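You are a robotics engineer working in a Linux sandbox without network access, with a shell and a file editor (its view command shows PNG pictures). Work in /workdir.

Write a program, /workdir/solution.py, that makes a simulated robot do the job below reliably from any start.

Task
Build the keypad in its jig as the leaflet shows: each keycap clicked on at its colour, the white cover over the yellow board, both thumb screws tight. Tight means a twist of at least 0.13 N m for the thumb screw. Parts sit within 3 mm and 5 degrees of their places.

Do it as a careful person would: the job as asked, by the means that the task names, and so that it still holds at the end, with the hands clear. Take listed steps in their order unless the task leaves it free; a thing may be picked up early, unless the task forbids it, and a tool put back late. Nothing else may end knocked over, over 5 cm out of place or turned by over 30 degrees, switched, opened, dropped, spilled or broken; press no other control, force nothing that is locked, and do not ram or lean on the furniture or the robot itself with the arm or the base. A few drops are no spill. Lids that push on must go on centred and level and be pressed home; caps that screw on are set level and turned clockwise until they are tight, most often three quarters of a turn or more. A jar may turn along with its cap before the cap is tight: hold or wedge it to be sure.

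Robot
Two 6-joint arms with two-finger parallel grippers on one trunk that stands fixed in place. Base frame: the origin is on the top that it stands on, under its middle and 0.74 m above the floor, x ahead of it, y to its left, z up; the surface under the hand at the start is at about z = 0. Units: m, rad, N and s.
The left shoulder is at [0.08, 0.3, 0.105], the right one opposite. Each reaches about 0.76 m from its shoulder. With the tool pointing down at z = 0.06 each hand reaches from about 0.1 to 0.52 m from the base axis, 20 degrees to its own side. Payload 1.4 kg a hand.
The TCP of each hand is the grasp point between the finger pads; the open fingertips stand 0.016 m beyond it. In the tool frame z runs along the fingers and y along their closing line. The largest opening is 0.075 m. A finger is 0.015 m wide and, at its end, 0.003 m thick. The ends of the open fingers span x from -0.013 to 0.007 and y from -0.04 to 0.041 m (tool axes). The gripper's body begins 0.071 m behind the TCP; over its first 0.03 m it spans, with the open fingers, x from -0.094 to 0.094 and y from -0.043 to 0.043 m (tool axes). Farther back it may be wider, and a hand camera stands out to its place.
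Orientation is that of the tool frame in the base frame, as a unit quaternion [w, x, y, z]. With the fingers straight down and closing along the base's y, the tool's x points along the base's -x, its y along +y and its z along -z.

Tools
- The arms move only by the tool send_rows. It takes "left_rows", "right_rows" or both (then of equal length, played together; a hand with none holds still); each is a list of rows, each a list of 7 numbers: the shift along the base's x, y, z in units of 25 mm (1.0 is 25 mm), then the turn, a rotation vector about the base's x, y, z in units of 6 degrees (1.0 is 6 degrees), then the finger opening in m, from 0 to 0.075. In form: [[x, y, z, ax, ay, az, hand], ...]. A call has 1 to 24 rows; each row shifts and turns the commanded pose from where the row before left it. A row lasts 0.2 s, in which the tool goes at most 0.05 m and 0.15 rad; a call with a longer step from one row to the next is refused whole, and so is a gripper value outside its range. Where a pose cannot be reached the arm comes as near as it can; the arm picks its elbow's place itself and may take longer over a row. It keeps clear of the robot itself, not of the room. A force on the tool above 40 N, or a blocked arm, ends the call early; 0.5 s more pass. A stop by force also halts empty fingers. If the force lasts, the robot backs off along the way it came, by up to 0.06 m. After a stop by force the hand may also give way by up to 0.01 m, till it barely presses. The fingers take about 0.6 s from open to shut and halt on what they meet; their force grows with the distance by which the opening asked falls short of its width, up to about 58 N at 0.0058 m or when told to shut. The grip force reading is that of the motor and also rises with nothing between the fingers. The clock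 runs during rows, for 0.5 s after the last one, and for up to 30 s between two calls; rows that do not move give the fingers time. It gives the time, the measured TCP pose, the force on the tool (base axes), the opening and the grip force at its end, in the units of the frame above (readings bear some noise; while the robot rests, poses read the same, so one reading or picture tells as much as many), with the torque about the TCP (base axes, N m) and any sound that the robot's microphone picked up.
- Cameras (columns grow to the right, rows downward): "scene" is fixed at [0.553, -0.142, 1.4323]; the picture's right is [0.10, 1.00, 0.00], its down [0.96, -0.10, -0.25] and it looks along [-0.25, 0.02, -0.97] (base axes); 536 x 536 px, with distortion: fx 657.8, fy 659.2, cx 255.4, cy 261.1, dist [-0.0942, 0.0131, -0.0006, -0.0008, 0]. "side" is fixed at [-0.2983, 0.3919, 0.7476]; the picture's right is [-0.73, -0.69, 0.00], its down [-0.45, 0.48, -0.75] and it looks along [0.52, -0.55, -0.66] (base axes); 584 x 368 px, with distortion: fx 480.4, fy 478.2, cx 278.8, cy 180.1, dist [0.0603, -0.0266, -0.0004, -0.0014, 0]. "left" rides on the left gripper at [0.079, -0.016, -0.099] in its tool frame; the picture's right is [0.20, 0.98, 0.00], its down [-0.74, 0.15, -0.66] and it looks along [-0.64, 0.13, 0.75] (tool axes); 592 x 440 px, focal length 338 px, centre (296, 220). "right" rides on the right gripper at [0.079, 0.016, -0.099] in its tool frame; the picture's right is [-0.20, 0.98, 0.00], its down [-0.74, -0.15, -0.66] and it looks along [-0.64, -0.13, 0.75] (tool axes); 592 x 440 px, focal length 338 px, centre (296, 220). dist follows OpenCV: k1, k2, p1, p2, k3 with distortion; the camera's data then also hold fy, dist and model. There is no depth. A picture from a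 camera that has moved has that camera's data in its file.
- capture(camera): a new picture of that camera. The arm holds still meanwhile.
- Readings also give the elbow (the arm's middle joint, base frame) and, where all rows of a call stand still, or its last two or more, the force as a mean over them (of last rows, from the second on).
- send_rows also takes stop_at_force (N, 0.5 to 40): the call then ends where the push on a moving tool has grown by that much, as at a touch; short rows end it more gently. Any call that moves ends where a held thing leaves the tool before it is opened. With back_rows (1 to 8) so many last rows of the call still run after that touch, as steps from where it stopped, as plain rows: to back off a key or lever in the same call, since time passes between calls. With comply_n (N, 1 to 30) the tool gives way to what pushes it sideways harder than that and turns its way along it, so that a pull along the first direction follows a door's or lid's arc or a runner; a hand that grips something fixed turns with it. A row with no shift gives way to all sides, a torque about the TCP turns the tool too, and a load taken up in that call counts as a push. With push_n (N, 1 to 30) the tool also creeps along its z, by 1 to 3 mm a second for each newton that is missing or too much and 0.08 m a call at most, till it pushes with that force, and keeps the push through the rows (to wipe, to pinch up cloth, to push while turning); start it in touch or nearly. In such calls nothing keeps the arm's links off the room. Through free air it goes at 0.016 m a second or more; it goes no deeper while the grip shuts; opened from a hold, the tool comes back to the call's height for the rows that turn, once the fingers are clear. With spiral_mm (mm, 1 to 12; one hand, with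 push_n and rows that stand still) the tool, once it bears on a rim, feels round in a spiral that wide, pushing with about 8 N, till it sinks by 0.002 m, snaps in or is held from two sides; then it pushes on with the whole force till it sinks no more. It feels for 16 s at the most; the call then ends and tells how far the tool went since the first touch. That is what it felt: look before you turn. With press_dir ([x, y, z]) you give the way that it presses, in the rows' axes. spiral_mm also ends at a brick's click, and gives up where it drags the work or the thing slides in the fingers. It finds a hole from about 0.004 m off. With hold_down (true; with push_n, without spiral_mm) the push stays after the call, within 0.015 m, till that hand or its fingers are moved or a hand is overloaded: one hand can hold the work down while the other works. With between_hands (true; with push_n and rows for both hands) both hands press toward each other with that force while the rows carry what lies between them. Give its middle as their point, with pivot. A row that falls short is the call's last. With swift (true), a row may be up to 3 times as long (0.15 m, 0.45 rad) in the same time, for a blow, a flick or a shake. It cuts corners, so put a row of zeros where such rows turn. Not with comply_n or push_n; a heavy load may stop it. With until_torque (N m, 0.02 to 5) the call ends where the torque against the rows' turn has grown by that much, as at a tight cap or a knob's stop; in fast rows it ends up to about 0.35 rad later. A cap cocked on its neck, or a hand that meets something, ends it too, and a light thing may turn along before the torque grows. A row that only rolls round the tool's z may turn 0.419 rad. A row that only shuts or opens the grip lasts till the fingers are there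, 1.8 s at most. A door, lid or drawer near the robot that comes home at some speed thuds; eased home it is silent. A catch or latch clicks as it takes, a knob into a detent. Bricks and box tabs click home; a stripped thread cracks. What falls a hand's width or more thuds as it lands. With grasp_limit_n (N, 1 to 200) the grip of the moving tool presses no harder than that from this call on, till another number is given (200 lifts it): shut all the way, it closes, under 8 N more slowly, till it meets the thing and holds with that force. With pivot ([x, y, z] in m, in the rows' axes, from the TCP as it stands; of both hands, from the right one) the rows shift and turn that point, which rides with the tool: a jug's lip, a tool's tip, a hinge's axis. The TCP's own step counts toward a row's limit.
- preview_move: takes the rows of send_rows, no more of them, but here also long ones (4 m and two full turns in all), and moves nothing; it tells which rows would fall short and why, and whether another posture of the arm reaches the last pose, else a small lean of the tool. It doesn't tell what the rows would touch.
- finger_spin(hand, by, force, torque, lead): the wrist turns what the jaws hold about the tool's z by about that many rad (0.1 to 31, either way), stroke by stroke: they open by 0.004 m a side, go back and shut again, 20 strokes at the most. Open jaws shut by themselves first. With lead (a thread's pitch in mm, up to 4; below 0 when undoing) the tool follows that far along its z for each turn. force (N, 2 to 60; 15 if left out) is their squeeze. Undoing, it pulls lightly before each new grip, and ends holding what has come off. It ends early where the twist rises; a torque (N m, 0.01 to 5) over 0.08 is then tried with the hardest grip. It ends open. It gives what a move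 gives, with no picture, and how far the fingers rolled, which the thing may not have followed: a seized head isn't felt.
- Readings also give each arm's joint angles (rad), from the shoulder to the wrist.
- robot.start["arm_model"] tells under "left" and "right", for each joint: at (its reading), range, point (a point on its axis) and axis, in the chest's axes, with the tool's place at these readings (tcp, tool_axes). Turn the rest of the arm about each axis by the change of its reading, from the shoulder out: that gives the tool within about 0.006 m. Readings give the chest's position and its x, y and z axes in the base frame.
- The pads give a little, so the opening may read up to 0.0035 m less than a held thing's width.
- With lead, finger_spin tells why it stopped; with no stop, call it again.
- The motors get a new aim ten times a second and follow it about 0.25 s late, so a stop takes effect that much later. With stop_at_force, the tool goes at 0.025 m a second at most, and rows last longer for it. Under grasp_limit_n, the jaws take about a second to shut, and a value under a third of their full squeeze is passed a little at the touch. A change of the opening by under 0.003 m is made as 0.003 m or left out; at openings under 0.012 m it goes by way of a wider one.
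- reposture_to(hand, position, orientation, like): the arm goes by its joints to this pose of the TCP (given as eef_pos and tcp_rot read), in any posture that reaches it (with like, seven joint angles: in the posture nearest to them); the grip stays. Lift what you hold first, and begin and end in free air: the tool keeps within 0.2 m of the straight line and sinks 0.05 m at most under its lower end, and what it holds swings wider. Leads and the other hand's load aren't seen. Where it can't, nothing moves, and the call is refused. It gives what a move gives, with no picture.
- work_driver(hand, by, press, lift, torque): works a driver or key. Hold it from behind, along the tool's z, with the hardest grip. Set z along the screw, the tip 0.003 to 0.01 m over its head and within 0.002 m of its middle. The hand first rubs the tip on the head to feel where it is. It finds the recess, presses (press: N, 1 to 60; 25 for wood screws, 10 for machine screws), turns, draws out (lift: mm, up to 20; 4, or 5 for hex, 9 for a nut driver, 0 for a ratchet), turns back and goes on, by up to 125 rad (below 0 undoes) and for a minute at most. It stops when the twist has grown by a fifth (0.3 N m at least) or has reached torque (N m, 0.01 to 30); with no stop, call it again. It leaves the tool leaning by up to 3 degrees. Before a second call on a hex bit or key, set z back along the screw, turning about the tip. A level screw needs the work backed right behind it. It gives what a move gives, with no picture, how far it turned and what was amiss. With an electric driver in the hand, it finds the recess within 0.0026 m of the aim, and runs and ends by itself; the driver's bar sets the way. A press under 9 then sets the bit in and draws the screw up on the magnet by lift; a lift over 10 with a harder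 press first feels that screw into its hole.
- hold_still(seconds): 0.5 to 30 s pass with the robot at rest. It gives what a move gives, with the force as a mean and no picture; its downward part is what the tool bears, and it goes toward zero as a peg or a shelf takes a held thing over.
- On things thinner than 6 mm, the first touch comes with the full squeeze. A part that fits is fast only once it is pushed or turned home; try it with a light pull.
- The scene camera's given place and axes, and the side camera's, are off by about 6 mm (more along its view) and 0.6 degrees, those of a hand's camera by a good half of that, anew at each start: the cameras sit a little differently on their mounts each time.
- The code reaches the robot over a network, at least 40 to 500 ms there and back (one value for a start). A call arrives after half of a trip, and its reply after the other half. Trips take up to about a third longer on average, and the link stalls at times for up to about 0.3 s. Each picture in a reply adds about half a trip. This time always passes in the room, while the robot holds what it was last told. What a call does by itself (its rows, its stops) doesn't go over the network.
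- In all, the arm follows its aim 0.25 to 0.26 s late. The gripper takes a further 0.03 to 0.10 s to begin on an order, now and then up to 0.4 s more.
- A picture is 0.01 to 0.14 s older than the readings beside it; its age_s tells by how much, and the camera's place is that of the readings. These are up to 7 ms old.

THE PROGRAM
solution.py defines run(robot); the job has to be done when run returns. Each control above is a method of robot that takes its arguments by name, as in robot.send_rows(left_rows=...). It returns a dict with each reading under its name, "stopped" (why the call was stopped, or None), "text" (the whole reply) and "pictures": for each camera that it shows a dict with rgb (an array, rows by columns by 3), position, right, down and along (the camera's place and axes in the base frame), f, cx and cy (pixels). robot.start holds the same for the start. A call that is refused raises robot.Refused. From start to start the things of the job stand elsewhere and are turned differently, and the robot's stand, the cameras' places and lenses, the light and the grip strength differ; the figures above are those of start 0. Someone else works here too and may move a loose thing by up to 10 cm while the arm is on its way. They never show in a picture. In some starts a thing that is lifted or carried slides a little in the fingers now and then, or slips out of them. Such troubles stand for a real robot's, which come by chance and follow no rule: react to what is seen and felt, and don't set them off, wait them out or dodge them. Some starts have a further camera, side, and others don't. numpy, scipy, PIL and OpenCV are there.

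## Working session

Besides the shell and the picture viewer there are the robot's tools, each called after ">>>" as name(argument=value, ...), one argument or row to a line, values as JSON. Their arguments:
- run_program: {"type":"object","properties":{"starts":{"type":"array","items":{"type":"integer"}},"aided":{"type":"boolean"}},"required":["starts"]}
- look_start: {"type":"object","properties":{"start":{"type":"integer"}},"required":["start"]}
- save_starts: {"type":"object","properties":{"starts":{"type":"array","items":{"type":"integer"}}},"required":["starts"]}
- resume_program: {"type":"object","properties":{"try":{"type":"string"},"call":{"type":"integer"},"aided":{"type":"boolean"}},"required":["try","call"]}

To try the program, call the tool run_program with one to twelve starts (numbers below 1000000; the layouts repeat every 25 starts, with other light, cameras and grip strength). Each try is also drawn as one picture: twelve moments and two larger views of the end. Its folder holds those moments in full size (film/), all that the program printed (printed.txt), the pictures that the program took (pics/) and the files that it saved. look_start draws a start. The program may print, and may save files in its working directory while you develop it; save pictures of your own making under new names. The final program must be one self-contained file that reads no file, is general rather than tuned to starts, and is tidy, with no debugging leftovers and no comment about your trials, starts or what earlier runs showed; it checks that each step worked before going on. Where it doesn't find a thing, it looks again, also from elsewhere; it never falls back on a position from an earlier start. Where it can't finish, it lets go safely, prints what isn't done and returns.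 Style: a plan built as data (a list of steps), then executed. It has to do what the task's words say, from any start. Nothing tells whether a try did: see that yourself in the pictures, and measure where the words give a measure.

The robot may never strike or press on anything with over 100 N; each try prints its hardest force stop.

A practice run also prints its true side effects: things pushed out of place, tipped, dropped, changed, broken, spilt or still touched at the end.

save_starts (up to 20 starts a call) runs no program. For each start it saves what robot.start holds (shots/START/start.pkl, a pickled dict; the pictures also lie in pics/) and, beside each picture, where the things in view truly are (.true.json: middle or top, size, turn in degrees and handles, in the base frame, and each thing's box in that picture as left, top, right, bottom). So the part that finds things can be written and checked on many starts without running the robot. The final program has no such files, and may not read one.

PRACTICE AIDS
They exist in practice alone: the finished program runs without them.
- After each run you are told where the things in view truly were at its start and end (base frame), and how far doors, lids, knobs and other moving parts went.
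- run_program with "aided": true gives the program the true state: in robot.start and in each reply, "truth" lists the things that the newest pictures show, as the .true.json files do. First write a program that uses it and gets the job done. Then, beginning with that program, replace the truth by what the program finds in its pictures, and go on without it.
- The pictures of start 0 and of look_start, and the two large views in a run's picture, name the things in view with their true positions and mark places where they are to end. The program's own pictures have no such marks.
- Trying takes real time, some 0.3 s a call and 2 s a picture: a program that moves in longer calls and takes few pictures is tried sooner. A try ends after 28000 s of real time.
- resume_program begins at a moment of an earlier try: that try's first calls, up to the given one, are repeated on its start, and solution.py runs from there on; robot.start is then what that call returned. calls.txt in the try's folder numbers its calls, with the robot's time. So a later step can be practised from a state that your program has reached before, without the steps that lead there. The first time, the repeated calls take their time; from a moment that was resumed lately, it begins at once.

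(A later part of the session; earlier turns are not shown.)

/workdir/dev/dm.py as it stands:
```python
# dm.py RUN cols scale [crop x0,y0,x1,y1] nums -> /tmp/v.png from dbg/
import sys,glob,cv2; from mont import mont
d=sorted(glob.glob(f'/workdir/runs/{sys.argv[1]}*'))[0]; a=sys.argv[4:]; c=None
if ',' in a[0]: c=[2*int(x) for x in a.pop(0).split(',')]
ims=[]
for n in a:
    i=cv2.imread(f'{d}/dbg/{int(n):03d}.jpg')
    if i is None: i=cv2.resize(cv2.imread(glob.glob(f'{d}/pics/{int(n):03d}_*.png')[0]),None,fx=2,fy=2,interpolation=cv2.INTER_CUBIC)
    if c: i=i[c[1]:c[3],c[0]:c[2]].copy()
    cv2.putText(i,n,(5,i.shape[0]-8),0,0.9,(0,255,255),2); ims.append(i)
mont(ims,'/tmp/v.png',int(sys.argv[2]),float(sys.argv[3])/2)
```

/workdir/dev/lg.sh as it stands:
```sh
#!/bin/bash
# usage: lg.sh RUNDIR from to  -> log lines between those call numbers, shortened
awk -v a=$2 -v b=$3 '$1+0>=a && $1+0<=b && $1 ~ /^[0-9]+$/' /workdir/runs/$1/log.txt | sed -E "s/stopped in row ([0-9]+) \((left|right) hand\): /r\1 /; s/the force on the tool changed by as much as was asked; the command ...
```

```bash
cd /workdir && dev/lg.sh 025_start3 165 222 210 | grep -v "route\| gland"; echo ...; dev/lg.sh 025_start3 331 550 210 | grep -v "route\| gland"; dev/lg.sh 025_start3 600 660 210 | grep -v "route\| gland\|spin from\|spin to"
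```

```text
 165 CK cpu 1 clock 293.2
 165 STEP click on a blue keycap
 165 pick blue keycap [387.7 -179.9 0.0 yaw -0.0 tilt 0.0] right cost 0.0 lean -0
 170 look screw 0.95 black 1.00 blue 1.00 [387.8 -180.2 0.0 yaw -0.0 tilt 0.0] TRUE [378.0 -183.0 0.0 yaw 89.0 tilt 0.0] 0
 171 lowered [ 0.6 0.3 -1.1][ 0.1 -0.3 -0.1] [ 0.2 -0.1 -0.1]
 174 look blue * 1.00 screw 0.91 black 1.00 [387.9 -180.2 41.6 yaw -0.0 tilt 0.2] TRUE [378.0 -183.0 41.0 yaw 89.0 tilt 0.0] 0
 174 grip [ 0.3 0.3 -1.7][-0. 0.2 -0. ] 0.0134
 174 put blue keycap [130.0 0.0 -0.0 yaw -0.0 tilt 0.0] 0.0 cost 0.0 tool x [-0.26, -0.97, -0.0]
 177 look blue * 1.00 off [-1.7 5.6 43.3][0.4 0.3 0. ]
 179 {'stopped': "r6 FORCE"}
 180 contact [ 0.6 -0.8 0.7][-0.1 -0.4 -0. ] [ 0.5 -0.2 0.4]
 180 SEATED blue keycap 0.0
 182 pick blue keycap [130.6 -0.8 0.0 yaw 59.9 tilt 0.0] left cost 0.0 lean 0
 187 look blue 0.00 [130.6 -0.8 0.0 yaw 59.9 tilt 0.0] TRUE [148.0 -63.0 0.0 yaw 145.0 tilt 0.0] 0
 187 forget blue keycap
 187 TROUBLE the blue keycap is not where it was
 217 STOCK missing [] 
 217 pick blue keycap [157.0 -58.5 -0.0 yaw 0.0 tilt 0.0] left cost 0.0 lean -0
 220 look black 1.00 blue 1.00 [157.0 -58.6 -0.0 yaw -0.0 tilt 0.0] TRUE [148.0 -63.0 0.0 yaw 145.0 tilt 0.0] 0
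 222 look blue 1.00 [158.1 -58.4 -0.0 yaw 0.0 tilt 0.0] TRUE [148.0 -63.0 0.0 yaw 145.0 tilt 0.0] 0
...
 331 CK cpu 2 clock 570.0
 331 STEP put on the cover
 331 pick cover [472.0 553.2 0.1 yaw 31.5 tilt 0.0] left cost 0.8 lean -10
 336 look cover 0.96 [469.2 552.1 -0.0 yaw 31.5 tilt 0.0] TRUE [461.0 549.0 -0.5 yaw 32.0 tilt 0.0] 0
 338 look cover 0.00 [469.2 552.1 -0.0 yaw 31.5 tilt 0.0] TRUE [461.0 549.0 -0.5 yaw 32.0 tilt 0.0] 0
 338 forget cover
 338 TROUBLE the cover is not where it was
 380 STOCK missing [] 
 380 pick cover [471.9 553.3 0.0 yaw 31.5 tilt 0.0] left cost 0.6 lean -10
 383 look cover 0.97 [469.1 551.4 -0.1 yaw 31.5 tilt 0.0] TRUE [461.0 549.0 -0.5 yaw 32.0 tilt 0.0] 0
 385 look cover 0.08 [469.1 551.4 -0.1 yaw 31.5 tilt 0.0] TRUE [461.0 549.0 -0.5 yaw 32.0 tilt 0.0] 0
 385 forget cover
 385 TROUBLE the cover is not where it was
 427 STOCK missing [] 
 427 pick cover [472.2 553.7 0.0 yaw 31.4 tilt 0.0] left cost 0.5 lean -10
 430 look cover 0.00 [472.2 553.7 0.0 yaw 31.4 tilt 0.0] TRUE [461.0 549.0 -0.5 yaw 32.0 tilt 0.0] 0
 430 forget cover
 430 TROUBLE the cover is not where it was
 472 STOCK missing [] 
 472 pick cover [471.8 552.8 0.1 yaw 31.3 tilt 0.0] left cost 0.5 lean -10
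 475 look cover 0.97 [472.4 553.3 0.1 yaw 31.4 tilt 0.0] TRUE [461.0 549.0 -0.5 yaw 32.0 tilt 0.0] 0
 476 lowered [ 0.3 -0.8 4.2][ 0.1 -0.2 -0.4] [0.5 0.3 0.7]
 480 look cover* 0.58 [476.0 555.4 40.0 yaw 31.4 tilt 1.3] TRUE [460.0 547.0 37.5 yaw 32.0 tilt 0.0] 0
 480 grip [-2.7 0.1 -0.9][ 0. -1.3 0.3] 0.0556
 480 put cover [345.0 174.9 20.1 yaw -90.2 tilt 0.1] 0.0066 cost 0.4 tool x [0.0, 0.99, -0.15]
 487 look cover* 0.82 jig 1.00 off [-0.8 0.8 35.6][0.6 0. 0.1] TRUE [-1. 1.5 36. ] tilt 1,0
 489 look cover* 1.00 jig 0.75 off [-1. 2. 9.8][0.2 0.1 0.3] TRUE [-2. 2.5 10. ] tilt 1,0
 491 look cover* 0.99 jig 1.00 off [ 1.9 -0.7 9.6][0.2 0.1 0. ] TRUE [ 2. 0.5 10. ] tilt 1,0
 492 {'stopped': "r12 FORCE"}
 493 contact [ 0.1 0.1 -0.5][-0.3 0.1 0.2] [-1.3 -0.1 0.4]
 494 look cover* 0.99 jig 1.00 off [-0. 0.5 0.2][-0.1 0.1 0.2] TRUE [-1. 0.5 -1. ] tilt 0,0
 494 SEATED cover 0.0066
 497 look jig 0.80 cover 1.00 off [-0.1 0.5 0.7][0. 0. 0.1] TRUE [-1. 0.5 -1. ] tilt 0,0
 497 CK cpu 13 clock 800.3
 497 STEP put in the first thumb screw
 497 pick thumb screw [469.4 -72.7 0.0 yaw 0.0 tilt 0.0] left cost 2.2 lean 20
 500 look screw 1.00 thumb 0.82 thumb 0.90 [468.9 -72.6 0.0 yaw 0.0 tilt 0.0] TRUE [458.0 -76.0 0.0 yaw -175.0 tilt 0.0] 0
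 501 lowered [-0.6 1.1 1.2][-0.1 -0. 0.1] [ 0.4 -0.9 0.1]
 504 look thumb* 0.93 screw 1.00 thumb 0.82 [468.3 -70.2 33.1 yaw -0.0 tilt 0.6] TRUE [458.0 -74.0 34.0 yaw -176.0 tilt 0.0] 0
 504 grip [0.4 0.2 0.3][-0. -0.6 0.1] 0.0164
 504 put thumb screw [345.2 281.4 36.6 yaw -90.1 tilt 0.0] 0.0065 cost 0.1 tool x [-0.24, -0.9, 0.35]
 510 look thumb* 0.79 jig 0.80 cover 1.00 off [-0.5 2.4 22.5][-0.1 0.2 -0. ] TRUE [ 0. 1. 26.] tilt 1,0
 512 look thumb* 0.47 thumb* 0.85 jig 0.76 cover 0.98 off [-1.2 -0.2 8.5][-0.5 0.1 0. ] TRUE [-1. -1. 13.] tilt 1,0
 513 {'stopped': "r13 FORCE"}
 514 contact [ 0.8 1.1 -2.5][ 0.3 -0. 0. ] [0. 1. 0.9]
 514 SEATED thumb screw 0.0065
 517 look jig 0.79 cover 0.99 thumb 1.00 off [ 0.3 0.9 -2.9][-0. -0. -0.] TRUE [0. 0. 1.] tilt 0,0
 517 CK cpu 1 clock 837.0
 517 STEP put in the second thumb screw
 517 pick thumb screw [520.6 -121.7 -0.0 yaw 0.0 tilt 0.0] right cost 1.4 lean -20
 522 look thumb 0.77 [519.2 -120.7 -0.0 yaw 0.0 tilt 0.0] TRUE [509.0 -124.0 0.0 yaw -97.0 tilt 0.0] 0
 523 lowered [-0.2 2. -0.3][-0. -0.1 0.1] [ 0.4 -1. 0.4]
 527 look thumb* 0.64 [520.6 -119.3 29.7 yaw 0.0 tilt 0.5] TRUE [509.0 -123.0 29.0 yaw -97.0 tilt 0.0] 0
 527 grip [ 0.6 -1.9 -0.3][ 0.2 -0.2 -0. ] 0.0164
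 527 put thumb screw [344.8 68.8 36.7 yaw -90.1 tilt 0.0] 0.0065 cost 0.1 tool x [-0.47, -0.81, -0.34]
 532 look thumb* 0.55 jig 0.68 cover 0.98 case 0.73 off [ 0.7 3.6 24.4][-0.6 0.3 0. ] TRUE [ 0. 3. 25.] tilt 1,0
 534 look thumb* 0.48 thumb* 0.69 thumb* 0.75 jig 0.53 cover 0.98 case 0.65 off [7.7 8.4 4.2][ 2.1 -1.8 0. ] TRUE [ 0. -0. 10.] tilt 0,0
 536 look thumb* 0.82 jig 0.69 cover 0.99 case 0.65 off [2.5 2.2 9.2][ 0.4 -0.2 0. ] TRUE [-4. -6. 16.] tilt 2,0
 538 look thumb* 0.83 jig 0.75 cover 0.98 case 0.64 off [ 0.2 -0.4 7.5][-0.2 0. 0. ] TRUE [-6. -8. 14.] tilt 3,0
 539 {'stopped': "r13 FORCE"}
 540 contact [1.1 2.4 0.3][ 0.2 -0.2 0. ] [0.9 1. 2.3]
 540 SEATED thumb screw 0.0065
 543 look jig 0.71 cover 0.97 case 0.71 thumb 0.54 off [ 0.3 0.2 -1.4][ 0. -0.1 0. ] TRUE [-5. -6. 7.] tilt 0,0
 543 CK cpu 2 clock 877.4
 543 STEP tighten the first thumb screw
 548 look jig 0.82 cover 0.88 thumb 0.76 off [0.6 0.5 3.5][-0. 0. 0.] TRUE [0. 0. 4.5] tilt 0,0
 549 lowered [ 4.6 0. -0.7][ 0.2 -0. 0.5] [-0.4 0.1 0.6]
 550 look jig 0.80 cover 0.84 thumb 0.49 off [0.6 0.4 3.5][-0. 0. 0.] TRUE [0. 0. 4.5] tilt 0,0
 601 call finger_spin {'fingers rolled': 2.618, 'strokes': 2}
 604 call finger_spin {'fingers rolled': 2.618, 'strokes': 2}
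 608 call finger_spin {'fingers rolled': 2.618, 'strokes': 2}
 612 call finger_spin {'fingers rolled': 2.618, 'strokes': 2}
 615 look jig 0.79 cover 0.80 thumb 0.75 off [ 0.4 0.6 -0.2][-0. 0. 0.] TRUE [1. 0. 0.5] tilt 0,0
 617 call finger_spin {'fingers rolled': 2.618, 'strokes': 2}
 621 call finger_spin {'fingers rolled': 2.618, 'strokes': 2}
 624 call finger_spin {'fingers rolled': 2.618, 'strokes': 2}
 628 call finger_spin {'stopped': 'the twist at the wrist rose to the torque asked for', 'fingers rolled': 2.094, 'strokes': 3}
 631 look jig 0.79 cover 0.84 thumb 0.72 off [ 0.2 0.7 -1.2][-0. 0. 0.] TRUE [-1. 1. 0.5] tilt 0,0
 633 call finger_spin {'stopped': 'the twist at the wrist rose to the torque asked for', 'fingers rolled': 1.728, 'strokes': 3}
 637 look jig 0.71 cover 0.96 case 0.65 thumb 0.94 off [ 0.2 0.6 -1.1][-0. 0. 0.] TRUE [-1. 1. 0.5] tilt 0,0
 637 CK cpu 2 clock 1264.6
 637 STEP tighten the second thumb screw
 640 look jig 0.64 cover 0.98 case 0.74 thumb 0.00 off [0.4 0.3 3.4][-0. 0. 0.] TRUE [133. -6. -36.5] tilt 90,0
 641 lowered [0.8 0.4 0.3][-0.1 -0.2 0.3] [0. 0.6 0.6]
 642 look jig 0.63 cover 0.99 case 0.80 thumb 0.13 off [0.4 0.3 3.4][-0. 0. 0.] TRUE [133. -6. -36.5] tilt 90,0
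 643 call finger_spin {'stopped': 'the jaws are shut, and hold nothing', 'fingers rolled': 0.0, 'strokes': 0}
 646 call finger_spin {'stopped': 'the jaws are shut, and hold nothing', 'fingers rolled': 0.0, 'strokes': 0}
 650 call finger_spin {'stopped': 'the jaws are shut, and hold nothing', 'fingers rolled': 0.0, 'strokes': 0}
 653 call finger_spin {'stopped': 'the jaws are shut, and hold nothing', 'fingers rolled': 0.0, 'strokes': 0}
 656 look jig 0.62 cover 0.99 case 0.81 thumb 0.11 off [0.4 0.3 3.4][-0. 0. 0.] TRUE [133. -6. -36.5] tilt 90,0
 657 call finger_spin {'stopped': 'the jaws are shut, and hold nothing', 'fingers rolled': 0.0, 'strokes': 0}
 660 call finger_spin {'stopped': 'the jaws are shut, and hold nothing', 'fingers rolled': 0.0, 'strokes': 0}
```

```bash
cd /workdir && cd dev && python3 dm.py 025_start3 3 0.85 336 338 385 430 475 480 && cp /tmp/v.png /tmp/v1.png && python3 dm.py 025_start3 4 2 200,150,400,330 500 504 510 512 527 532 534 538
```

```text
(no output)
```

View /tmp/v1.png

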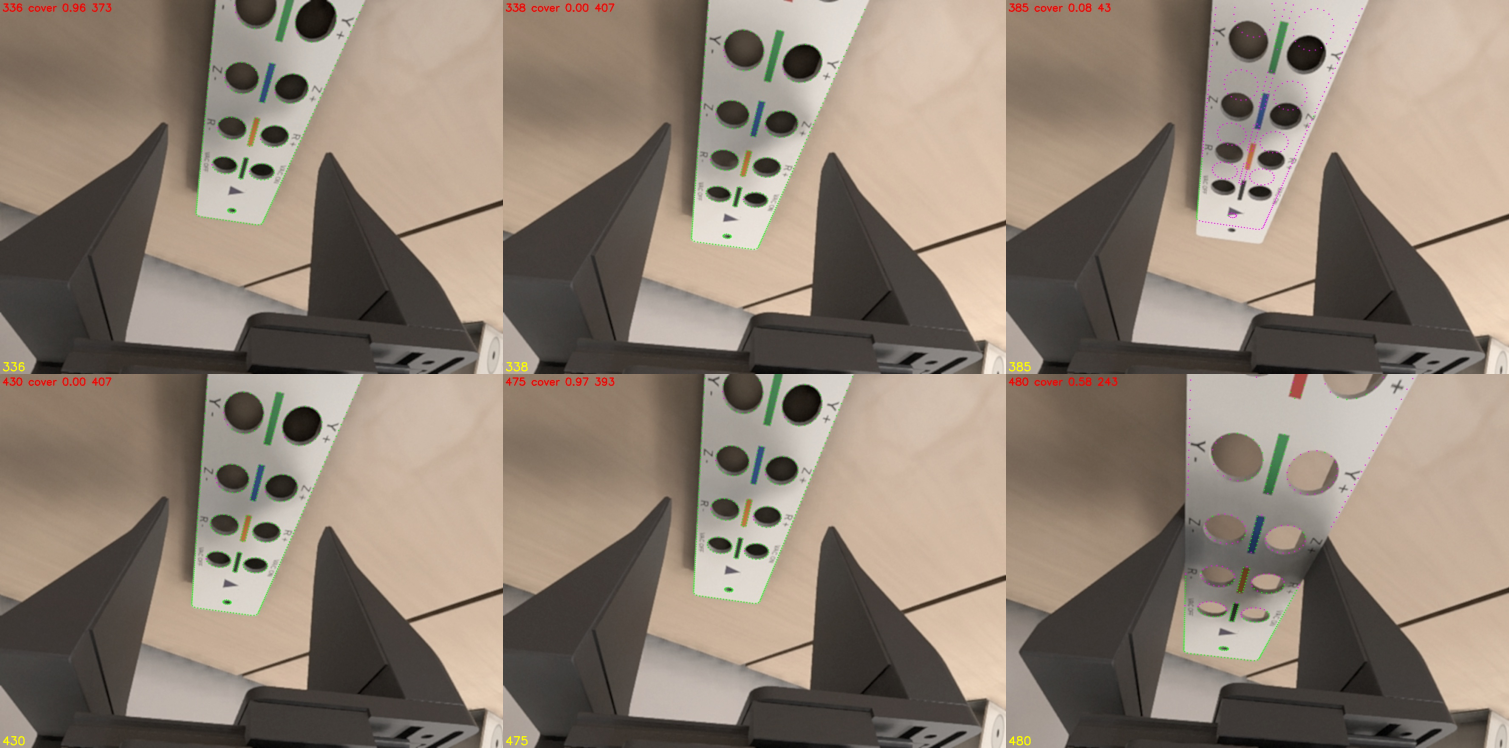

